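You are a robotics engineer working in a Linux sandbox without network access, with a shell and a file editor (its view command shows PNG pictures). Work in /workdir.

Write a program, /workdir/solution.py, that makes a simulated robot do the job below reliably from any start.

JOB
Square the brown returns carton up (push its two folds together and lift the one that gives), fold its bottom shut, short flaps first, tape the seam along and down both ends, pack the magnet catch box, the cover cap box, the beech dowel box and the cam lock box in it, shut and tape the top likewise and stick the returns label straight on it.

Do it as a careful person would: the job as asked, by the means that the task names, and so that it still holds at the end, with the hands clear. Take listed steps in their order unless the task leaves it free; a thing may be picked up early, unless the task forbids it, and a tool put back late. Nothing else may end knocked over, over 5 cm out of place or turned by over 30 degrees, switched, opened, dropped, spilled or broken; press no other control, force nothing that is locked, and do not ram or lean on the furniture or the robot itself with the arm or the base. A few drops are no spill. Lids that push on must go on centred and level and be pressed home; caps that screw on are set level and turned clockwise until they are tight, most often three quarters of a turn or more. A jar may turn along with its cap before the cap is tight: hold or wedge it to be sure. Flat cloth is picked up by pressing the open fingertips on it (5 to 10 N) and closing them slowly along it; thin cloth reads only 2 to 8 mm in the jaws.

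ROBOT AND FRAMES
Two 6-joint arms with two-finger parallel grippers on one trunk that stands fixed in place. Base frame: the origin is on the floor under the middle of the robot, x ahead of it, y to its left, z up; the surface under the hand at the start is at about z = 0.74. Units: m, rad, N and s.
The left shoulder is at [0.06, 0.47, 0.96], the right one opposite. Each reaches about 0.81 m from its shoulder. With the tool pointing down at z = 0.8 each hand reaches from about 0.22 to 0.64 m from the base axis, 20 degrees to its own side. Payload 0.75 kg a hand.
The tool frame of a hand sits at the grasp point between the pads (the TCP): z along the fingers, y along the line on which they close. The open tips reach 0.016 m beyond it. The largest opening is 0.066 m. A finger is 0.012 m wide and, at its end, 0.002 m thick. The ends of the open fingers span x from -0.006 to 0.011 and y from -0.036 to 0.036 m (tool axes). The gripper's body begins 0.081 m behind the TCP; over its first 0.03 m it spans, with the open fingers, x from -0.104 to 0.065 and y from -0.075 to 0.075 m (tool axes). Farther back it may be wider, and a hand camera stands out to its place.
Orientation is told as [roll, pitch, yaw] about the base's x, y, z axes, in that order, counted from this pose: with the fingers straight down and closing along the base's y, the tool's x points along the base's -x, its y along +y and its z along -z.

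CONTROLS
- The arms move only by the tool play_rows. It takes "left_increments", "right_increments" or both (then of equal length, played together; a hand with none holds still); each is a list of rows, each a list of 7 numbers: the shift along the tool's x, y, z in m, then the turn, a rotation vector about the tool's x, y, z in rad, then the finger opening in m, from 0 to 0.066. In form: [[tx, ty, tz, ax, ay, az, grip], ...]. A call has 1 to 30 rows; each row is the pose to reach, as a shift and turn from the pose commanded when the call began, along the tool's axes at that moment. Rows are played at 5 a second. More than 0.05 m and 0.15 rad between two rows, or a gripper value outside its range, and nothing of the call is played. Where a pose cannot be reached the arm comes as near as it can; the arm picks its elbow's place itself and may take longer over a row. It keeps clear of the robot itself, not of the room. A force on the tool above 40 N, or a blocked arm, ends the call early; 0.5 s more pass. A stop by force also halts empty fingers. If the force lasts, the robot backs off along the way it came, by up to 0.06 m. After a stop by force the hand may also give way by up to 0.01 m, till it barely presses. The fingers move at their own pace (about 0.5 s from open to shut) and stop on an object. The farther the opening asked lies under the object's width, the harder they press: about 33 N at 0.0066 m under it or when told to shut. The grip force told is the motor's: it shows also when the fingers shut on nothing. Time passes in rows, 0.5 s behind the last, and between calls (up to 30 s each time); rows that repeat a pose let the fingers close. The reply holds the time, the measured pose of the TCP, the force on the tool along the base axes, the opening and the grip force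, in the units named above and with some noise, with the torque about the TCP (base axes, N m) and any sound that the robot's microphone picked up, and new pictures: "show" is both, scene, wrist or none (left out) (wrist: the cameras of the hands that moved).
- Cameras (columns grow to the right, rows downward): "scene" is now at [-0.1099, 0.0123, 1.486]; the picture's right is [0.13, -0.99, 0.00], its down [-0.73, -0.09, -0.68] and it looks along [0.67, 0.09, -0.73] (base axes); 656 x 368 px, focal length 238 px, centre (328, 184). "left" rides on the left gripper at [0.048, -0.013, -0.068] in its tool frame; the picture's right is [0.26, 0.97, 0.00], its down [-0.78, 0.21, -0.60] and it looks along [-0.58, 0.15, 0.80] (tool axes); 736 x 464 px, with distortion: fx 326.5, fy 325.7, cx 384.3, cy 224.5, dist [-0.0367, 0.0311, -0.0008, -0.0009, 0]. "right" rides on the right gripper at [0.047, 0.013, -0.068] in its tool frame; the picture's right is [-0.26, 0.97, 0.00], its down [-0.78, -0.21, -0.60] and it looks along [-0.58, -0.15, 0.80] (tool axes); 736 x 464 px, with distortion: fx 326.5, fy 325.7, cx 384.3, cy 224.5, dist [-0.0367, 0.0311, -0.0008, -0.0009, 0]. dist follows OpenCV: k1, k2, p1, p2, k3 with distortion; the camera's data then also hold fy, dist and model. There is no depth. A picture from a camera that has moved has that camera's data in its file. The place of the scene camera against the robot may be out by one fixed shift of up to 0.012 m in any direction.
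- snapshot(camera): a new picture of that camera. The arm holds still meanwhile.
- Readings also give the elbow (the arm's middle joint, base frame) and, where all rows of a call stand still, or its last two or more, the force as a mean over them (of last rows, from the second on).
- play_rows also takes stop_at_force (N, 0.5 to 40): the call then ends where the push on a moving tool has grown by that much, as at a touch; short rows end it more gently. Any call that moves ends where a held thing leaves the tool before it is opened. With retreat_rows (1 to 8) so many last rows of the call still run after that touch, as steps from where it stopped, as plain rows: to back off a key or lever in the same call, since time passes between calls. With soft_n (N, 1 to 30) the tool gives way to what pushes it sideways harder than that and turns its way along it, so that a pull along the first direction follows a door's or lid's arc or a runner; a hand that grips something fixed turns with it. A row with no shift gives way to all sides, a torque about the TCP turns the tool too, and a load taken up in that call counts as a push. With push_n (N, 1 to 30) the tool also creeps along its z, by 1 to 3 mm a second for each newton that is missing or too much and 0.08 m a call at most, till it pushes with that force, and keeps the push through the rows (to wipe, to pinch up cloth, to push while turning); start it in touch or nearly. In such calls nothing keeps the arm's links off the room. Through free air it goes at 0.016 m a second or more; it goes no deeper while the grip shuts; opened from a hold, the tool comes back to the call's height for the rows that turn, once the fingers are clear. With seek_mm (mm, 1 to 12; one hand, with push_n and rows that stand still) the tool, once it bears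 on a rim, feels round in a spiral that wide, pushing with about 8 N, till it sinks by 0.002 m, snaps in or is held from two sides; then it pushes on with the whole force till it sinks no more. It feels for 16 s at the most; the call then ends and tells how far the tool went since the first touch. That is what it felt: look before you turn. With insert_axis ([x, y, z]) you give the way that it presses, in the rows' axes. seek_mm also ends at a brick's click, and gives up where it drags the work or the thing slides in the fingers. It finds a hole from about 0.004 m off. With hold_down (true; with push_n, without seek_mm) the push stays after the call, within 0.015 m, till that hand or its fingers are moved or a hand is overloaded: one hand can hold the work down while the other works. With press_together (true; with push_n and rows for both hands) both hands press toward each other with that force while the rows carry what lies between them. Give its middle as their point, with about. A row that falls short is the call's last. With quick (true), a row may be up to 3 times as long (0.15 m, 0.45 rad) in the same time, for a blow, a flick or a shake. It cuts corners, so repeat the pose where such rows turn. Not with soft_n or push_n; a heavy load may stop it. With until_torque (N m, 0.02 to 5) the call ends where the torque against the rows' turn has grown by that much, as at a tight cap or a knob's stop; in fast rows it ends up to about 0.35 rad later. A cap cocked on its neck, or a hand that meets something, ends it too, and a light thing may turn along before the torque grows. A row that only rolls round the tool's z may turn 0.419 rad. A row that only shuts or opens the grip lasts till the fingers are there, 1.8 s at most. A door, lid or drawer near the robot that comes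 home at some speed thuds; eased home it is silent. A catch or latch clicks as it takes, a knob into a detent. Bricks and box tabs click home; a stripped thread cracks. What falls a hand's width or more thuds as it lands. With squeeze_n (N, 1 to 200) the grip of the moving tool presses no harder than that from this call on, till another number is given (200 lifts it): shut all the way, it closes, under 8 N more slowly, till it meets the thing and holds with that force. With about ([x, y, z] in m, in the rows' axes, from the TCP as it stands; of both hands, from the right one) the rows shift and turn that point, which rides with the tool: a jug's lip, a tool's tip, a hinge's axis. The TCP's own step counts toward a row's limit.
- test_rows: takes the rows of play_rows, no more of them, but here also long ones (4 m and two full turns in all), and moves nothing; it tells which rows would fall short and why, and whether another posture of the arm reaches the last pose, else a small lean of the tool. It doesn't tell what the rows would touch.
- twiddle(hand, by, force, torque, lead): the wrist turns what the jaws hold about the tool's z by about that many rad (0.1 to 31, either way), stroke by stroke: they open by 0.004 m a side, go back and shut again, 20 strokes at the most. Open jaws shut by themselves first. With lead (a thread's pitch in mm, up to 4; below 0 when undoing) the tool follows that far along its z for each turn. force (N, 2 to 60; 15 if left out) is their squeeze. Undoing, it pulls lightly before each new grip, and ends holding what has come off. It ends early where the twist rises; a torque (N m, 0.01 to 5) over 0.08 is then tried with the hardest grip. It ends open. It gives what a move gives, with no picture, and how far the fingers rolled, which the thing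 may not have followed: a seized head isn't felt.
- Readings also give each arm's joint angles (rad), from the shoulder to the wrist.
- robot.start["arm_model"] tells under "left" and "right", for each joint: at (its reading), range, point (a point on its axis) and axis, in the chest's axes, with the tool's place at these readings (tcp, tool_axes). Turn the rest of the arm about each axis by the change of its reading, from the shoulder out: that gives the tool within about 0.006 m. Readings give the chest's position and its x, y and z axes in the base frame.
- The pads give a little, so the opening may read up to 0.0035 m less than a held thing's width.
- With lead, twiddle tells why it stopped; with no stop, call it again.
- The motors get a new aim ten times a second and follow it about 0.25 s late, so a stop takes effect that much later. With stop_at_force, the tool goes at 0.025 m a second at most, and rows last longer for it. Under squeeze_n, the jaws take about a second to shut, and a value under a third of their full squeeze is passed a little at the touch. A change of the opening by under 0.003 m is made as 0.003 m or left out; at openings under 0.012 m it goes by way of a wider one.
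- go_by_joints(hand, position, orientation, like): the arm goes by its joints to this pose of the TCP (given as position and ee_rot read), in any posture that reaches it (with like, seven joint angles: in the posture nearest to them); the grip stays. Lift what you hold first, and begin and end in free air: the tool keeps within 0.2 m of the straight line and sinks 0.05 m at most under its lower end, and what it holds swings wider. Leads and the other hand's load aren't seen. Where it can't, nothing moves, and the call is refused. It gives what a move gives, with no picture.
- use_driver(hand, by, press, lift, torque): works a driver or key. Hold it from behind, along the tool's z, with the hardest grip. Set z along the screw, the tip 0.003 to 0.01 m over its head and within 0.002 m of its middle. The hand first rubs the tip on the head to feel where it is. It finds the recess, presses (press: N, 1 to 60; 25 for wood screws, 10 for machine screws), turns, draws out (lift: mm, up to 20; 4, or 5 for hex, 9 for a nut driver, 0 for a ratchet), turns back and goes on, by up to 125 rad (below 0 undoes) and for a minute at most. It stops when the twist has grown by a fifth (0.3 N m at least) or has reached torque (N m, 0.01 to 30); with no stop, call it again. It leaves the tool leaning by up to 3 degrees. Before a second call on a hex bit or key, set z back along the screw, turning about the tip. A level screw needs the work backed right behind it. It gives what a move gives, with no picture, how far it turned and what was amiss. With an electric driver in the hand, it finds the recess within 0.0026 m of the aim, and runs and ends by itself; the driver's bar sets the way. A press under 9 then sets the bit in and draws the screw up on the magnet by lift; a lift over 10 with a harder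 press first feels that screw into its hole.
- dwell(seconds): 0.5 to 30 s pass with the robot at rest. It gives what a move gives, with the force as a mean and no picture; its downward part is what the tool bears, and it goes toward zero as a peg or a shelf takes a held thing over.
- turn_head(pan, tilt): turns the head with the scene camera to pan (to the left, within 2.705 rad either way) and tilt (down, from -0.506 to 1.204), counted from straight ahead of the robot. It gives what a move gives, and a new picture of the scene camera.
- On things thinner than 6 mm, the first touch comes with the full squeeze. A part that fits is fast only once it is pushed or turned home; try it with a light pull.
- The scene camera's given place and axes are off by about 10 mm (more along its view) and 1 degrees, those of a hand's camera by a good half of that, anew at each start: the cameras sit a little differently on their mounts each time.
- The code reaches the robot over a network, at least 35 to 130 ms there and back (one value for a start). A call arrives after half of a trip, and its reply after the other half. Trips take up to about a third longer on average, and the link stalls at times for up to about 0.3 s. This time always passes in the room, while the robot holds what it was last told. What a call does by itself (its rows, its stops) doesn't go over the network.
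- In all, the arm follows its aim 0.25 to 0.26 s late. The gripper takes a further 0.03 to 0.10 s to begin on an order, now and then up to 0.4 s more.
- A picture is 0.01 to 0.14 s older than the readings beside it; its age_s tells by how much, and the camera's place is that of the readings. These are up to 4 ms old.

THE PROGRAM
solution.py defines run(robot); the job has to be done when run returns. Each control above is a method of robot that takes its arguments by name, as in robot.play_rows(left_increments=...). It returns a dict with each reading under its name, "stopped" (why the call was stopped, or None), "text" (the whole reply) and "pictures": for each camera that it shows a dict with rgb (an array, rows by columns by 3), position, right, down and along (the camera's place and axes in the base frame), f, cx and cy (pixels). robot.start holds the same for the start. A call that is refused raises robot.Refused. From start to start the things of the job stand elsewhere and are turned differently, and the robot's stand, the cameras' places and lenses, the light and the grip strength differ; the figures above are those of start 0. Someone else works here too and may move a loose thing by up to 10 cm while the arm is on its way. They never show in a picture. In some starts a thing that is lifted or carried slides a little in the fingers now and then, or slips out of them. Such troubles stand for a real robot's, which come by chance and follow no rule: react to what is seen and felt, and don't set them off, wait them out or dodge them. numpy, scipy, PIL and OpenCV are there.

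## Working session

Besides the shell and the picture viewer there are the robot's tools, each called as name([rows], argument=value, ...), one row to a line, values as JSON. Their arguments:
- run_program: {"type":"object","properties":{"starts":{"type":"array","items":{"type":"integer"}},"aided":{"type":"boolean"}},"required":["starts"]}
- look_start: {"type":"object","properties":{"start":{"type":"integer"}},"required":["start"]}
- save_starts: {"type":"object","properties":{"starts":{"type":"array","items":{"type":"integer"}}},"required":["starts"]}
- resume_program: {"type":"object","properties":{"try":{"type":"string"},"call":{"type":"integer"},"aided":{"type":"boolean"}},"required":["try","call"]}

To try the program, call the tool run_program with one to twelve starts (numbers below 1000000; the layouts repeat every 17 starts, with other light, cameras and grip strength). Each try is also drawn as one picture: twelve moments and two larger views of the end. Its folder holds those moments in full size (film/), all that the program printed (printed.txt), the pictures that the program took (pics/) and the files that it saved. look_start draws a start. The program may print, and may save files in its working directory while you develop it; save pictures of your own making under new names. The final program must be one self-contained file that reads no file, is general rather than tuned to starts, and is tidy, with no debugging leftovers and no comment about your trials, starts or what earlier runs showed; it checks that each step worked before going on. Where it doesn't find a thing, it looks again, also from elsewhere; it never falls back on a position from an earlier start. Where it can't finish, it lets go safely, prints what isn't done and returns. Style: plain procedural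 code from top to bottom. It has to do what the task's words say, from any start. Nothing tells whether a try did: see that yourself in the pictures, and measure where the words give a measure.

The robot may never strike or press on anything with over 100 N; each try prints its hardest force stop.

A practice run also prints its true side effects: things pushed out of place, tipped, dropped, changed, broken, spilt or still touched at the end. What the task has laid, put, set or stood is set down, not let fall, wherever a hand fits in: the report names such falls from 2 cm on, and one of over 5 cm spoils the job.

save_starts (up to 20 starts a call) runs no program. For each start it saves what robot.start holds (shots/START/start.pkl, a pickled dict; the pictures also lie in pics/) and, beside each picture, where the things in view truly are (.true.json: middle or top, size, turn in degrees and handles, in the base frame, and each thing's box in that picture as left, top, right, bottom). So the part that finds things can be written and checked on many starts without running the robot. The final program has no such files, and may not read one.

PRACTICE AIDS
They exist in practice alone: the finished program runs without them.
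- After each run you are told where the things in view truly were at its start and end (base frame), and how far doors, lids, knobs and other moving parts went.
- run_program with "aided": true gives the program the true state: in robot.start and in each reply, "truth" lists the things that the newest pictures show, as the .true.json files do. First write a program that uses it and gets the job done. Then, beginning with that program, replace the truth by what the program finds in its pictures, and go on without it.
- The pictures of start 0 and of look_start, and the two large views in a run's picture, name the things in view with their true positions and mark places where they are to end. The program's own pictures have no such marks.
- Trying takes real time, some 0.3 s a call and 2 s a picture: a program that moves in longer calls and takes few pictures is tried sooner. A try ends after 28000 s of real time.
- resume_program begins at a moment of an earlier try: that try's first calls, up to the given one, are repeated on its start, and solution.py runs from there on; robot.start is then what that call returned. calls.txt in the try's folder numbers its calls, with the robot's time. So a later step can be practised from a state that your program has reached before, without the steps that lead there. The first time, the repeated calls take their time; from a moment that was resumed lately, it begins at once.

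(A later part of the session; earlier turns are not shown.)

```bash
cd /workdir; cat src/c_room.py; cat src/dev_tools.py
```

```text
# ---------------------------------------------------------------- room to move

def block(frame, low, high):
    """A box between two corners given in a frame."""
    low, high = np.asarray(low, float), np.asarray(high, float)
    return inverse(frame @ pose((low + high) / 2)), np.abs(high - low) / 2


def corners(low, high, count=2):
    return np.stack(np.meshgrid(*np.linspace(low, high, count).T, indexing="ij"), -1).reshape(-1, 3)


def skin(low, high, spacing=0.03):
    """Points on the faces of a box, no farther apart than the spacing."""
    points = np.stack(np.meshgrid(*(np.linspace(a, b, 1 + math.ceil((b - a) / spacing - 0.01)) for a, b in zip(low, high))), -1)
    return points[np.any((points == low) | (points == high), axis=-1)]


def bounds(frame, points):
    return block(frame, points.min(axis=0), points.max(axis=0))


def distance(points, blocks):
    """From the nearest of the points to the blocks, up to a tenth of a metre; negative inside."""
    low, high, nearest = points.min(axis=0), points.max(axis=0), 0.1
    for frame, half in blocks:
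        if np.max(np.abs(put(frame, (low + high) / 2)) - np.abs(frame[:3, :3]) @ (high - low) / 2 - half) < nearest:
            beyond = np.abs(frame[:3, :3] @ points.T + frame[:3, 3:]) - half[:, None]
            nearest = min(nearest, np.min(np.sqrt(np.sum(np.maximum(beyond, 0) ** 2, axis=0)) + np.minimum(beyond.max(axis=0), 0)))
    return nearest


# The rail, the motor, the wrist and the two cameras, in the tool's frame.
HAND_PARTS = [((-0.022, -0.075, -0.105), (0.022, 0.075, -0.081)), ((-0.03, -0.03, -0.14), (0.03, 0.03, -0.105)),
              ((-0.03, -0.03, -0.23), (0.03, 0.03, -0.14)), ((-0.104, -0.025, -0.145), (-0.03, 0.025, -0.105)),
              ((0.03, -0.03, -0.095), (0.065, 0.03, -0.07))]
HAND_POINTS = np.concatenate([skin(*part) for part in HAND_PARTS])
BONE_PARTS, BONE_GIRTH = np.repeat(np.linspace(0, 1, 7), 6)[:, None], np.tile(0.035 * np.r_[np.eye(3), -np.eye(3)], (7, 1))
PLATFORM = block(np.eye(4), (-1.0, -2.0, 0.0), (0.195, 2.0, 0.81))
FURNITURE = [PLATFORM, block(np.eye(4), (0.0, -2.0, 0.0), (2.0, 2.0, TABLE)), block(np.eye(4), (-1.0, -0.2, 0.0), (-0.04, 0.2, 2.0))]


def finger_points(opening):
    """Points round the fingers, which grow wider and thicker toward the hand."""
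    levels = ((TIP, 0.006, 0.002), (-0.002, 0.012, 0.01), (-0.02, 0.017, 0.018), (-0.038, 0.022, 0.026),
              (-0.055, 0.027, 0.033), (-0.07, 0.027, 0.033))
    return np.array([(x, side * (opening / 2 + y), z) for z, wide, thick in levels for side in (1, -1)
                     for x, y in ((-wide, 0), (-wide, thick), (0, thick), (wide, thick), (wide, 0))])


def arm_points(arm, q):
    """Points round the hand's body and the forearm, without the fingers."""
    joints, _, T = chain(arm, q + arm.error[:6])
    return np.concatenate([put(T, HAND_POINTS), joints[2] + BONE_PARTS * (joints[3] - joints[2]) + BONE_GIRTH])


def hand_blocks(T):
    return [block(T, low, high) for low, high in HAND_PARTS]


def things(*besides):
    return [each for name, blocks in JOB.blocks.items() if name not in besides for each in blocks]


def obstacles(*besides):
    return FURNITURE + things(*besides)


def room_for(points, poses):
    """How well points of the carton keep clear of other things at all the poses, as a merit."""
    return distance(np.concatenate([put(T, points) for T in poses]), [PLATFORM] + things("carton")) / 0.015


def merit(arm, poses, blocks, to_beat=-1.0, load=NO_LOAD):
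    """How well the arm can pass through the poses, from 1 (with ease) to under 0 (not at all), and its first posture."""
    choices, best = [postures(arm, T) for T in poses], (-math.inf, [None])
    for way in range(2 * all(choices)):
        path = np.array([each[way] for each in choices])
        if np.abs(np.diff(path, axis=0)).max(initial=0) < 1.2:
            ease = min(1.0, (leeway(path) - 0.03) / 0.3, (np.abs(path[:, 4] + arm.error[4]).min() - 0.08) / 0.25)
            best = max(best, (ease, path), key=lambda each: each[0])
    score, path = best
    if score > to_beat and any(other is arm and np.abs(path[0] - q).max() < 0.1 for other, q in JOB.dead_ends):
        score = -math.inf
    if score > to_beat:
        score = min(score, (MOST_BURDEN - max(burden(arm, q, load) for q in path[np.argsort(path[:, 1])[-3:]])) / 0.8)
    if score > to_beat:
        points = np.concatenate([arm_points(arm, q) for q in path])
        score = min(score, (distance(points, blocks) - 0.003) / 0.025)
        if score > to_beat and distance(points, [PLATFORM]) < 0.06:
            as_read = np.concatenate([put(chain(arm, q)[2], HAND_POINTS) for q in path])
            score = min(score, (distance(as_read, [PLATFORM]) - 0.02) / 0.02)
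    return score, path[0]


def best_plan(arm, plans, blocks, enough=0.85):
    """The merit, the plan (a list of poses) and the first posture of the best of the plans. Early ones are preferred."""
    best = (-math.inf, None, None)
    for plan in plans:
        to_beat = best[0] + 0.1 * (best[0] > 0)
        score, posture = merit(arm, plan, blocks, max(to_beat, 0))
        if score > to_beat:
            best = (score, plan, posture)
        if best[0] > enough:
            break
    return best


def choose(arm, plans, blocks, what):
    score, plan, posture = best_plan(arm, plans, blocks)
    log("   choose", arm.name, what, round(score, 2), [p is plan for p in plans].index(True) if plan else None)  #D
    if score <= 0:
        raise Trouble(f"the {arm.name} arm finds no way to {what}")
    return plan, posture


def raised(T, height):
    return shift(z=height) @ T


def arm_blocks(arm):
    """Blocks round an arm's hand, its forearm and what it holds."""
    joints, axes, T = chain(arm, arm.q + arm.error[:6])
    along = unit(joints[3] - joints[2])
    forearm = pose(joints[2], np.column_stack([np.cross(axes[2], along), axes[2], along]))
    blocks = hand_blocks(T) + [block(forearm, (-0.035, -0.035, 0), (0.035, 0.035, FOREARM))]
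    return blocks + ([bounds(T, arm.held)] if len(arm.held) else [])


def clearance(arm, q, blocks):
    reaching = put(tool_at(arm, q), np.r_[finger_points(max(arm.grip, arm.width)), arm.held])
    return distance(np.r_[arm_points(arm, q), reaching], blocks)


def ways_out(arm, q):
    """A posture, and postures that have the tool higher or farther back."""
    T = tool_at(arm, q)
    inward = unit((arm.shoulder - T[:3, 3]) * (1, 1, 0))
    found = [posture_near(arm, pose(up * Z + back * inward) @ T @ shift(z=-behind), q)
             for up, back, behind in ((0.06, 0, 0), (0, 0, 0.07), (0.13, 0.02, 0), (0.07, 0, 0.07), (0.2, 0.06, 0))]
    found += [q + np.r_[change, 0, 0, 0] for change in ((0, -0.25, 0), (0, -0.5, 0), (0, -0.8, 0), (0, -0.55, 0.25),
                                                        (0.25, -0.45, 0), (-0.25, -0.45, 0), (0, -0.3, -0.4))]
    return [q] + [each for each in found if each is not None and leeway(each) > 0.03 and wrist_reach(each) > 0.09]


def route(arm, goal):
    """The shortest list of postures that leads to the goal clear of everything."""
    blocks, start, known = obstacles() + arm_blocks(RIGHT if arm is LEFT else LEFT), arm.q, {}
    ends = [(clearance(arm, q, blocks), q) for q in (start, goal)]

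    def spare(first, last):
        """The least clearance on a leg, beyond what is wanted there. Narrow places are looked at more closely."""
        leg = id(first), id(last)
        path, k = [] if leg in known else joint_path([first, last], 0.025), 0
        while k < len(path):
            room = clearance(arm, path[k], blocks)
            wanted = min(0.03, *(end_room + 0.06 * np.abs(path[k] - end).max() for end_room, end in ends))
            known[leg] = min(known.get(leg, math.inf), room - wanted)
            k += max(1, int(room / 0.017))
        return known[leg]

    outs, ins = ways_out(arm, start), ways_out(arm, goal)
    ways = [[start, first, last, goal] for first in outs for last in ins]
    best = (-math.inf, None)
    for way in sorted(ways, key=lambda way: np.linalg.norm(np.diff(way, axis=0) * (2, 2, 1.5, 1, 1, 0.5), axis=1).sum()):
        least = min(spare(*way[:2]), spare(*way[2:]))
        if least > best[0]:
            best = max(best, (min(least, spare(*way[1:3])), way), key=lambda each: each[0])
        if best[0] > -0.003:
            break
    stops = [q for before, q in zip(best[1], best[1][1:]) if q is not before]
    if len(stops) > 1 or best[0] < -0.003: log("    route", len(stops), round(best[0], 3), np.round([e[0] for e in ends], 3))  #D
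    if best[0] < -0.018:
        JOB.dead_ends.append((arm, goal))
        raise Trouble(f"the {arm.name} arm finds no free way")
    return stops


def swing(arm, T, posture=None):
    """Goes to a pose through free air."""
    q = best_posture(arm, [T])[1] if posture is None else posture
    if q is None or leeway(q) < 0:
        raise Trouble(f"the {arm.name} arm cannot reach {T[:3, 3].round(3)}")
    follow(arm, route(arm, q))


def parked(arm):
    return fingers((0.27, 0.42 * arm.side, 1.06), -20 * arm.side, 20)


def park(*arms):
    """Takes the arms out of the scene camera's view."""
    for arm in arms:
        if np.linalg.norm(twist_of(inverse(parked(arm)) @ arm.goal)) > 0.02:
            swing(arm, parked(arm))
            go_by_joints(arm, arm.aim)


def best_place(preferred, tests):
    """The merit and the place on the table near a preferred one at which the worst of the tests comes out best."""
    moves = [(x, y, turn) for x in np.arange(-4, 5) * 0.015 for y in np.arange(-7, 8) * 0.02 for turn in range(-21, 22, 7)]
    costs = np.linalg.norm(np.multiply(moves, (5.0, 3.0, 0.018)), axis=1)
    best, tests = (-0.5, -math.inf, None), list(tests)
    for cost, (x, y, turn) in sorted(zip(costs, moves)):
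        place, score = shift(x, y) @ preferred @ spin(Z, turn), 0.5
        if score - cost <= best[0]:
            break
        for test in tests:
            score = min(score, test(place))
            if score <= max(0, best[0] + cost):
                tests.insert(0, tests.pop(tests.index(test)))
                break
        else:
            best = (score - cost, score, place)
    return best[1:]

# ---------------------------------------------------------------- development only
import pickle, time, base64, zlib, traceback
DEV = SimpleNamespace(calls=0, truth=[], n=0, log=None, tag="", clock=0.0, quiet=False, rows=[], names=[])
def log(*a):
    if DEV.log is None: DEV.log = open("log.txt", "w")
    print(*a, file=DEV.log, flush=True)
class Counted:
    def __init__(s, robot): s._r = robot
    def __getattr__(s, name):
        a = getattr(s._r, name)
        if name in ("start", "Refused"): return a
        def call(**kw):
            r = a(**kw)
            DEV.calls += 1
            if isinstance(r, dict):
                if r.get("truth") and name == "snapshot": DEV.truth = r["truth"]
                DEV.clock = r.get("clock", DEV.clock)
            return r
        return call
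def fmt(v, k=1, d=1): return "[" + " ".join("%.*f" % (d, x * k) for x in v) + "]"
def trace(arms, reply):
    extra = [l for l in reply["text"].split("\n") if l and "joints allow" not in l and not l.startswith(("left_", "right_", "clock", "chest", "head", "stops so", "truth", "pictures"))]
    for arm in arms:
        e = twist_of(pose(-arm.goal[:3, 3]) @ arm.pose @ inverse(pose((0, 0, 0), arm.goal[:3, :3])))
        log("    %d %s p%s e%s r%s f%s w%.1f q%s" % (DEV.calls, arm.name[0], fmt(put(arm.pose, TIP * Z), 1, 3), fmt(e[:3], 1000), fmt(np.degrees(e[3:])), fmt(arm.force, 1, 0), arm.width * 1000, fmt(arm.q, 1, 1)))
        c = postures_as_read(arm, arm.sent) if postures(arm, pose(arm.error[6:9]) @ arm.sent) else arm.q
        DEV.rows.append((DEV.calls, arm.name, arm.q, arm.aim, c, arm.force, arm.torque, arm.drag.copy(), arm.push.copy(), arm.load))
    if extra or reply["stopped"]: log("    !!", reply["stopped"], "|".join(extra)[:300])
def angles(tr):
    K, phi, flaps = true_carton()
    where = "" if K is None else "K%s x%s z%s" % (fmt(K[:3, 3], 1, 3), fmt(K[:3, 0], 1, 2), fmt(K[:3, 2], 1, 2))
    return "%s phi=%.1f " % (where, phi) + " ".join("%s=%.0f" % kv for kv in sorted(flaps.items()) if abs(kv[1]) > 1.5)
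def keep(view, name):
    DEV.n += 1
    file = "v%03d%s_%s" % (DEV.n, name[0], DEV.tag)
    with open(file + ".pkl", "wb") as f:
        v = dict(vars(view)); v["rgb"] = view.rgb.astype(np.uint8)
        pickle.dump({"view": v, "name": DEV.tag, "calls": DEV.calls, "truth": DEV.truth, "arms": [dict(vars(a)) for a in ARMS], "job": {k: x for k, x in vars(JOB).items() if k != "robot"}}, f)
    log(" ", file, "t=%.0f" % DEV.clock, angles(DEV.truth) if name == "scene" else "")
def peek(tag, arm=None):
    old, DEV.tag = DEV.tag, tag
    v = look(arm); DEV.tag = old
    return v
def true(name):
    for t in DEV.truth:
        if t["name"] in (name, ("brown returns carton " + name).strip()): return t
def true_carton():
    """Tube frame (x to the left wall, y to the back wall, z to the top), wall angle, flap angles."""
    w = true("left wall") or true("right wall")
    phi = w["now"] if w else (180 - true("back wall")["now"] if true("back wall") else 90)
    s = vec(-math.cos(math.radians(phi)), math.sin(math.radians(phi)), 0); n = vec(s[1], -s[0], 0)
    mid = {"front": (-0.075 * s, -Y, 0.0505), "back": (0.075 * s, Y, 0.0505), "left": (0.105 * X, n, 0.047), "right": (-0.105 * X, -n, 0.047)}
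    A, B, flaps = [], [], {}
    for k, (c, out, h) in mid.items():
        t = true("" if k == "front" else k + " wall")
        if t and "centre" in t: A.append(c + 0.002 * out); B.append(t["centre"])
        for e, sg in (("top", 1), ("bottom", -1)):
            t = true("%s %s flap" % (k, e))
            if t:
                p = c + 0.002 * out + sg * h * Z; f = math.radians(t["now"]); flaps[k[0] + e[0]] = t["now"]
                A += [p, p + 0.038 * (sg * math.cos(f) * Z - math.sin(f) * out)]; B += [t["pivot"], t["centre"]]
    if len(A) < 4: return None, phi, flaps
    A, B = np.array(A), np.array(B, float)
    u, _, vt = np.linalg.svd((B - B.mean(0)).T @ (A - A.mean(0))); R = u @ np.diag([1, 1, np.linalg.det(u @ vt)]) @ vt
    return pose(B.mean(0) - R @ A.mean(0), R), phi, flaps
def true_flat():
    K, phi, _ = true_carton()
    c = put(K, 0.075 * vec(math.cos(math.radians(phi)), -math.sin(math.radians(phi)), 0))
    return on_table(c[0], c[1], yaw_of(K) - 90)
def checkpoint(name):
    DEV.tag = name
    log("==", name, "call", DEV.calls, "t=%.0f" % DEV.clock, "real %.0f" % (time.time() - DEV.t0))
    with open("ck_%s.pkl" % name, "wb") as f:
        pickle.dump({"name": name, "truth": DEV.truth, "calls": DEV.calls, "arms": [dict(vars(a)) for a in ARMS], "job": {k: v for k, v in vars(JOB).items() if k != "robot"}}, f)
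def dev_run(robot, steps):
    DEV.t0 = time.time()
    robot = Counted(robot)
    names = [s.__name__ + "2" * (s in steps[:k]) for k, s in enumerate(steps)]
    steps = list(zip(steps, names))
    if RESUME:
        ck = pickle.loads(zlib.decompress(base64.b64decode(RESUME)))
        for a, d in zip(ARMS, ck["arms"]): vars(a).update(d)
        vars(JOB).update(ck["job"]); JOB.robot = robot; DEV.calls = ck["calls"]; DEV.truth = ck.get("truth", [])
        steps = steps[names.index(FIRST or ck["name"]):]
    else:
        begin(robot)
    try:
        for s, name in steps:
            checkpoint(name)
            persist(s)
            if name == LAST: break
        checkpoint("end")
    except Exception:
        tb = traceback.format_exc().strip().split("\n"); log("FAILED", tb[-1], [l.split(", ", 1)[1] for l in tb if l.startswith("  File")][-6:]); print("FAILED", tb[-1])
    with open("rows.pkl", "wb") as f: pickle.dump(DEV.rows, f)
def spy(arm, eye, target, low=0.79):
    best = None
    for h in range(0, 360, 15):
        T = aiming(arm, np.array(eye, float), target, h) @ np.eye(4)
        for roll in range(0, 360, 15):
            T = aiming(arm, np.array(eye, float), target, h); room, q = best_posture(arm, [T])
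            z = min(put(T, p)[2] for p in ((0, 0.04, 0.016), (0, -0.04, 0.016), (0, 0.075, -0.09), (0, -0.075, -0.09), (-0.104, 0, -0.12), (0, 0, -0.2)))
            if z > low and room > 0.05 and (best is None or min(room, 0.3) + z > best[0]): best = (min(room, 0.3) + z, T, q)
            break
    if best is None: raise Trouble("no spy pose")
    swing(arm, best[1], best[2])
def true_stand():
    K, phi, _ = true_carton()
    x = K[:3, 0] if JOB.stand[:3, 0] @ K[:3, 0] > 0 else -K[:3, 0]
    return on_table(K[0, 3], K[1, 3], math.degrees(math.atan2(x[1], x[0])))
def true_things():
    JOB.blocks = getattr(JOB, "blocks", {})
    for t in DEV.truth:
        key = {"label feeder": "feeder", "returns board": "board", "red tape gun": "gun"}.get(t["name"], t["name"] if t["name"].endswith(" box") else None)
        if key: s = t["size"]; JOB.blocks[key] = [block(on_table(*t["centre"][:2], t["yaw"]), (-s[0] / 2, -s[1] / 2, 0), (s[0] / 2, s[1] / 2, t["foot_top_z"][1] - TABLE))]
def compare_carton(stand, roll, skew, flaps, share):
    K, phi, fl = true_carton()
    text = "    carton r%d (%.3f %.3f %.1f) skew %.1f flaps %s share %.2f" % (roll, *stand[:2, 3], yaw_of(stand), skew, fmt(flaps[int(roll == 180)], 1, 0), share)
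    if K is not None: text += " ERR %s %.1f skew %.1f" % (fmt((stand - K)[:2, 3], 1000), wrap(yaw_of(stand) - yaw_of(K), 180), phi - 90)
    log(text)
def gun_true():
    t = true("red tape gun")
    return pose(t["centre"]) @ spin(Z, t["yaw"]) @ shift(0.0343 + 0.1074, 0.008 - 0.0624)
```

```bash
cd /workdir; cat src/g_tape.py
```

```text
# ---------------------------------------------------------------- taping

# The gun's frame lies amid its roller, with x along the handle toward the nose and y toward the blade and the roll.
ROLLER = 0.012
GUN_PARTS = [((-0.165, -0.012, -0.029), (0.012, 0.118, 0.029)), ((-0.298, 0.022, -0.029), (-0.165, 0.049, 0.02))]
GUN_MASS, GUN_MIDDLE, GUN_HANDLE = 0.24, vec(-0.1, 0.05, 0), vec(-0.182, 0.0354, 0)
GUN_ROLL = vec(-0.1074, 0.0624, 0)
GUN_BODIES = cylinder(GUN_ROLL, 0.054, 0.027), rounded_box((-0.298, 0.024, -0.019), (-0.165, 0.0468, 0.019), 0.008)
GUN_GRIP = fingers(GUN_HANDLE + (0.007, 0, -0.006), 0, -2.5, 180)
GUN_NOSE = skin((-0.06, -0.012, -0.029), (0.012, 0.04, 0.029), 0.02)
ON_END, ON_TOP, TAPE_START, TAPE_STOP = END + ROLLER, TOP + ROLLER, -0.041, -0.046

# The roller's place along and above the seam, and how far the nose is swung forward from straight down.
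GUN_WAY = [(-0.145, 0.04, 20), (-0.14, TAPE_START, 40), (-ON_END, TAPE_START, 40), (-ON_END, 0, 40), (-0.11, 0.02, 22),
           (-0.045, ON_TOP, 12), (0, ON_TOP, -10), (0.07, ON_TOP, -10), (0.095, ON_TOP, -42), (0.13, ON_TOP, -57),
           (ON_END, TAPE_STOP, -57), (ON_END, TAPE_STOP, -30), (0.143, -0.035, -28), (0.143, 0.04, -15)]


def spot_gun(view, centre, half):
    """Likely poses of the gun, to a centimetre, by its red hub and handle and its orange roll."""
    red, green, blue = np.moveaxis(np.log(cv2.GaussianBlur(view.rgb, (0, 0), 0.7) + 12), -1, 0)
    scarlet, orange = (red - green > 0.4) & (green - blue < 0.25), (red - blue > 0.6) & (green - blue > 0.25)
    parts = [(scarlet, lambda u, v: np.hypot(u, v) < 0.028), (orange, lambda u, v: abs(np.hypot(u, v) - 0.046) < 0.006),
             (scarlet, lambda u, v: within((0.055, 0.009))(u + 0.125, v + 0.027))]
    found = spot(view, parts, centre, half, TABLE + 0.052, 0.004, range(-180, 180, 4), 2)
    log("    gun spot", [round(float(f[0]), 2) for f in found])  #D
    return [raised(roll, -0.023) @ pose(-GUN_ROLL) for score, roll in found if score > 0.68]


def fit_gun(view, gun, sizes, reach):
    """Fits the outlines of the gun's roll and handle. Gives the share that fits, and the gun's pose."""
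    image, handle = warmth(view), gun @ pose(GUN_HANDLE)
    for search in (reach, reach / 3):
        segments = [each for body in GUN_BODIES for each in silhouette(view, handle, body - GUN_HANDLE)]
        handle, share = fit_rigid(view, image, handle, segments, sizes, search, 15)
    log("    gun", fmt(twist_of(inverse(gun @ pose(GUN_HANDLE)) @ handle), 1000), "%.2f" % share)  #D
    return share, handle @ pose(-GUN_HANDLE)


def sight_gun(view, gun, least=0.55):
    """The pose of the gun as it lies on the table, or None."""
    share, gun = fit_gun(view, gun, (0.01, 0.01, 0.002, 0.003, 0.003, 0.08), 0.01)
    return gun if share > least else None


def gun_at(x, z, nose, top=None, hold=None):
    """The tool's pose with the roller at a place over the seam, and the gun's nose swung forward from straight down."""
    top, hold = (rim(), JOB.hold) if top is None else (top, hold)
    return top @ pose((x, 0, z), np.column_stack([-Z, -X, Y])) @ spin(Z, -nose) @ hold


def plan_taping(top, hold=GUN_GRIP):
    way, gun = [gun_at(*each, top, hold) for each in GUN_WAY], inverse(hold)
    score, posture = merit(RIGHT, way, obstacles("carton", "gun"), load=(GUN_MASS, put(gun, GUN_MIDDLE)))
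    rooms = [distance(np.concatenate([put(T @ gun, part) for T in way[:3] + way[-4:]]), things("carton", "gun"))
             for part in (GUN_BODIES[0], GUN_NOSE)]
    return min(score, rooms[0] / 0.01, (rooms[1] - 0.004) / 0.02), posture


def plan_end_hold(top):
    """The left hand's open fingers on both long flaps, at the end where the tape stops."""
    return best_plan(LEFT, [[top @ fingers((0.085, 0, z), 180, 6, roll) for z in (0.075, 0.004)]
                            for roll in (180, 170, 190, 162, 198)], obstacles("carton"))


def plan_side_hold(top):
    """The left hand's fingers on the far long flap, out of the gun's way."""
    return best_plan(LEFT, [[top @ fingers((0.05, -0.057, z), heading, 27, 180) for z in (0.045, 0.005)]
                            for heading in (110, 100, 120)], obstacles("carton"))


def hold_down(plan_for, force):
    LEFT.grip = OPEN
    for _ in range(3):
        score, plan, posture = plan_for(rim())
        if score <= 0:
            raise Trouble("the left arm finds no way to hold the carton down")
        swing(LEFT, plan[0], posture)
        if see_carton() < 0.006:
            break
    move(LEFT, plan[1], speed=0.04)
    move(LEFT, *[plan[1]] * 3, push=-force * Z)


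def let_up():
    move(LEFT, *[LEFT.goal] * 2, push=0 * Z)
    move(LEFT, raised(LEFT.goal, 0.04), speed=0.05)


def plan_gun_grip(gun, hold=GUN_GRIP):
    """The way down to the handle. The wrist cannot roll quite half round, which a slight cant makes up for."""
    grips = [gun @ pose(GUN_HANDLE) @ spin(X, cant) @ spin(Z, twist) @ pose(-GUN_HANDLE) @ hold
             for twist in (0, 2, -2, 4, -4, 8, -8, 14, -14) for cant in (0, 2, -2, 3.5, -3.5)]
    for grip in grips:
        room, posture = best_posture(RIGHT, [raised(grip, z) for z in (0.06, 0.03, 0)])
        if room > 0.04:
            return grip, posture
    raise Trouble("the right arm finds no way to the tape gun's place")


def carry_gun(hold):
    """Notes the tool's pose in the frame of the gun that it holds."""
    JOB.hold, gun = hold, inverse(hold)
    RIGHT.holds, RIGHT.point, RIGHT.load = "gun", gun[:3, 3], (GUN_MASS, put(gun, GUN_MIDDLE))
    RIGHT.held = put(gun, np.concatenate([corners(low, high, 3) for low, high in GUN_PARTS]))


def note_gun(gun):
    JOB.gun, JOB.blocks["gun"] = gun, [block(gun, low, high) for low, high in GUN_PARTS]


def find_gun():
    note_gun(find(RIGHT, "tape gun", spot_gun, sight_gun, GUN_MIDDLE - 0.04 * X, JOB.gun))


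def see_gun_in_hand(pivots=(0, 7, -7, 14, 21, 29, 38, 48)):
    """Finds how the gun has settled between the fingers, and gives whether it is seen well.

    It may slide, pivot, or pry them apart, but hardly twists.
    """
    view = look(RIGHT)
    tool = view.camera @ inverse(eye_in_tool(RIGHT))
    if not 0.017 < RIGHT.width < 0.028:
        raise Lost("the tape gun is not between the fingers")
    found, handle = [], tool @ inverse(JOB.hold) @ pose(GUN_HANDLE)
    for pivot, pry in [(pivot, pry) for pivot in pivots for pry in (0, 7, -7)]:
        guess = handle @ spin(Y, pivot) @ spin(Z, pry) @ pose(-GUN_HANDLE)
        found.append(fit_gun(view, guess, (0.004, 0.0006, 0.002, 0.0004, 0.06, 0.04), 0.007))
        if found[0][0] > 0.48:
            break
    share, gun = max(found, key=lambda each: each[0] + 0.04 * (each is found[0]))
    log("   in hand %.2f" % share, len(found), fmt(twist_of(inverse(tool @ inverse(GUN_GRIP) @ pose(GUN_HANDLE)) @ gun @ pose(GUN_HANDLE)), 1000, 0), "w%.1f" % (1000 * RIGHT.width))  #D
    if share > (0.2 if len(pivots) > 1 else 0.3):
        JOB.gun_width = RIGHT.width
        carry_gun(inverse(gun) @ tool)
    return share > 0.3


def lift_gun():
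    grip, posture = plan_gun_grip(JOB.gun)
    RIGHT.grip, hold = 0.05, inverse(JOB.gun) @ grip
    swing(RIGHT, raised(grip, 0.06), posture)
    JOB.gun = close_in(RIGHT, JOB.gun, hold, lambda view, gun: sight_gun(view, gun, 0.45), [raised(hold, 0.06)])
    set_grip(RIGHT, 0.0, squeeze_n=200)
    del JOB.blocks["gun"]
    JOB.gun_width = RIGHT.width
    carry_gun(GUN_GRIP)
    move(RIGHT, raised(RIGHT.goal, 0.06), speed=0.03)


def put_gun_back():
    see_gun_in_hand()
    grip, posture = plan_gun_grip(JOB.gun_home, JOB.hold)
    swing(RIGHT, raised(grip, 0.06), posture)
    move(RIGHT, raised(grip, 0.03), grip, speed=0.04)
    empty_hand(RIGHT)
    move(RIGHT, grip)
    set_grip(RIGHT, 0.05)
    move(RIGHT, raised(grip, 0.07))
    note_gun(JOB.gun_home)
    park(RIGHT)


def bring_gun():
    """Brings the gun to the first end of the seam. Where it slips, or turns far in the fingers, it is taken anew."""
    def held_well():
        seen = see_gun_in_hand()
        turned = math.degrees(np.linalg.norm(twist_of(inverse(GUN_GRIP) @ JOB.hold)[3:]))
        log("   taping %.2f turned %.0f" % (plan_taping(rim(), JOB.hold)[0], turned))  #D
        return seen and turned < 8 + 3 * attempt and plan_taping(rim(), JOB.hold)[0] > 0

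    for attempt in range(6):
        try:
            lift_gun()
            if held_well():
                swing(RIGHT, gun_at(*GUN_WAY[0]), plan_taping(rim(), JOB.hold)[1])
                if held_well():
                    return move(RIGHT, gun_at(*GUN_WAY[0]), gun_at(*GUN_WAY[1]), speed=0.06)
            put_gun_back()
        except Lost as why:
            log("   LOST", why)  #D
            empty_hand(RIGHT)
            find_gun()
    raise Trouble("the tape gun cannot be brought to the seam")


def wrist_torque():
    """The torque with which the right wrist's last joint is held back. It tells how hard the roller presses."""
    return STIFFNESS[5] * (postures_as_read(RIGHT, RIGHT.sent) - RIGHT.q)[5]


def roll_to(x, z, nose, press, ahead, slack):
    """Rolls on to a place, pressing on the carton, and pulling the harder the more the roller trails.

    Gives how far off that place the roller ends.
    """
    tape, top = JOB.tape, rim()
    goal = vec(x, 0, z) + tape.offset
    for _ in range(5):
        push = top[:3, :3] @ (press + tape.pull * ahead + tape.aside * Y)
        try:
            move(RIGHT, gun_at(goal[0], goal[2], nose), push=push, speed=0.04)
        except Trouble as why:
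            tape.stops += 1
            if tape.stops > 2 or isinstance(why, Lost):
                raise
        off = put(inverse(top) @ RIGHT.pose, RIGHT.point) - goal
        log("  R", fmt((goal - tape.offset)[::2], 1000, 0), "o", fmt(tape.offset[::2], 1000, 0), "off", fmt(off, 1000, 0), "p%.1f a%.1f" % (tape.pull, tape.aside), "w%.1f" % (RIGHT.width * 1000), "T%.2f" % wrist_torque(), JOB.heard.count("rip"))  #D
        if tape.anchored and "snap" in JOB.heard:
            raise Trouble("the tape is cut too early")
        if RIGHT.width > 0.026:
            break
        tape.pull = np.clip(tape.pull - 300 * (off @ ahead), -2, 8)
        tape.aside = np.clip(tape.aside - 250 * off[1], -5, 5)
        if off @ ahead > -slack:
            return off
    raise Trouble("the tape gun is stuck")


def tape_runs():
    """Whether the tape has been heard to come off the roll, and not to part since."""
    return "rip" in JOB.heard.rpartition("snap")[2]


def anchor_tape():
    """Dabs the tape's end on the first end wall, harder each time, until it is heard to come off the roll."""
    tape = JOB.tape
    tape.offset[0] = -0.003
    for _ in range(9):
        tape.pull = 0.0
        roll_to(-ON_END - 0.006 - max(0, tape.offset[0] - 0.008), TAPE_START, 40, 0 * X, -Z, 0.004)
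        JOB.heard = ""
        for z in (TAPE_START, TAPE_START + 0.006):
            roll_to(-ON_END, z, 40, 3.5 * X, Z, 1.0)
            if tape_runs():
                JOB.heard, tape.anchored = "rip", True
                return
        if wrist_torque() > 0.75 or tape.offset[0] > 0.024:
            break
        tape.offset[0] += np.clip(0.02 * (0.6 - wrist_torque()), 0.002, 0.007)
    raise Trouble("the tape does not stick to the carton")


def tape_up_the_end():
    """Rolls up the wall with an even press. Where no tape is heard to run, it rolls over it again more firmly."""
    tape = JOB.tape
    for torque in (0.5, 0.58, 0.65):
        for z in (-0.028, -0.016, -0.004):
            tape.pull = 1.0
            roll_to(-ON_END, z, 40, 3.5 * X, Z, 1.0)
            tape.offset[0] += np.clip(0.015 * (torque - wrist_torque()), -0.003, 0.003)
        if JOB.heard.count("rip") > 1:
            return


def mind_gun_seat():
    """Looks at the gun anew where pressing has turned it, which shows in the fingers' opening."""
    peek("seat", RIGHT)  #D
    if abs(RIGHT.width - JOB.gun_width) > 0.0005:
        see_gun_in_hand(pivots=[0])
        JOB.tape.offset[2] = 0.0


def roll_along_top(x, nose, force):
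    """Rolls on along the top, and learns its height on the way."""
    JOB.tape.offset[2] += 0.7 * roll_to(x, ON_TOP, nose, -force * Z, X, 0.008)[2]


def tape_onto_top():
    """Rolls round the first edge, rising until the wrist feels that the roller is clear of it, and comes down on the seam."""
    tape = JOB.tape
    tape.offset[0] += roll_to(-ON_END, -0.002, 40, 3.5 * X, Z, 0.003)[0] - 0.003
    roll_to(0.002 - ON_END, 0.010, 32, 3 * X, Z, 0.003)
    roll_to(0.008 - ON_END, ON_TOP + 0.006, 22, 2 * X, Z, 0.002)
    tape.pull = 1.0
    for _ in range(5):
        roll_to(-0.1, ON_TOP + 0.008, 15, 0 * Z, X, 1.0)
        if wrist_torque() < 0.2:
            break
        tape.offset[2] += 0.005
    tape.pull = 2.0
    roll_to(-0.097, ON_TOP + 0.008, 15, 0 * Z, X, 0.005)
    mind_gun_seat()
    for x in (-0.094, -0.072, -0.05):
        roll_along_top(x, 12, 5)


def tape_along_and_down():
    """The roller goes round the second edge without pressing, which would tip the carton."""
    tape = JOB.tape
    tape.pull, tape.offset = 0.5, np.zeros(3)
    roll_along_top(-0.04, -10, 3)
    mind_gun_seat()
    for x in (-0.02, 0.01, 0.04, 0.07):
        roll_along_top(x, -10, 6)
        if x > 0 and see_carton() > 0.025:
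            raise Trouble("the tape gun drags the carton along")
    mind_gun_seat()
    for x, nose, force in ((0.092, -20, 5), (0.098, -42, 4), (0.105, -48, 3)):
        roll_to(x, ON_TOP, nose, -force * Z, X, 0.008)
    tape.offset = np.zeros(3)
    roll_to(0.117, ON_TOP + 0.002, -55, 0 * Z, X, 0.004)
    roll_to(ON_END + 0.009, ON_TOP, -57, 0 * Z, X, 0.004)
    tape.pull = 0.3
    roll_to(ON_END + 0.009, 0.0, -57, 0 * Z, -Z, 0.004)
    roll_to(ON_END + 0.007, -0.012, -57, 0 * Z, -Z, 0.004)
    for z in (-0.012, -0.024, -0.036, TAPE_STOP):
        tape.anchored = z > TAPE_STOP
        tape.offset[0] += 0.7 * roll_to(ON_END, z, -57, -3.2 * X, -Z, 0.006)[0]


def cut_tape():
    """Swings the blade into the tape and takes the gun away. If the tape still hangs on, a pull over the blade parts it."""
    for nose in (-50, -44, -38, -32, -26):
        move(RIGHT, gun_at(ON_END + JOB.tape.offset[0], TAPE_STOP, nose), speed=0.04)
        log("  cut", nose, "w%.1f" % (RIGHT.width * 1000), "T%.2f" % wrist_torque())  #D
        if "snap" in JOB.heard:
            break
    for stop in np.r_[np.linspace((ON_END + 0.02, TAPE_STOP, nose), GUN_WAY[-2], 3), np.linspace(*GUN_WAY[-2:], 4)[1:]]:
        move(RIGHT, gun_at(*stop), push=0 * Z, speed=0.06)
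    for _ in range(3):
        if tape_runs():
            move(RIGHT, raised(RIGHT.goal, 0.03), speed=0.06)
    if tape_runs():
        raise Trouble("the tape is not cut")


def tape_seam():
    """Holds the long flaps shut, and runs the tape up one end, along the seam and down the other end."""
    JOB.tape, JOB.heard = SimpleNamespace(offset=np.zeros(3), pull=0.0, aside=0.0, stops=0, anchored=False), ""
    sprung = upper_flaps().copy()
    hold_down(plan_end_hold, 10)
    upper_flaps()[:] = 90
    try:
        see_carton()
        bring_gun()
        anchor_tape()
        tape_up_the_end()
    except Trouble:
        upper_flaps()[:] = sprung
        raise
    tape_onto_top()
    let_up()
    move(LEFT, shift(0.04, 0.1, 0.05) @ LEFT.goal)
    hold_down(plan_side_hold, 14)
    tape_along_and_down()
    peek("b")  #D
    cut_tape()
    let_up()


def tidy_gun():
    """Lays the gun down, or takes it up first if it has got out of place."""
    park(LEFT)
    if not RIGHT.holds:
        find_gun()
        if np.abs(put(JOB.gun, GUN_PARTS[1]) - put(JOB.gun_home, GUN_PARTS[1])).max() > 0.025:
            lift_gun()
    if RIGHT.holds:
        put_gun_back()
    park(RIGHT)
    see_carton()
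```

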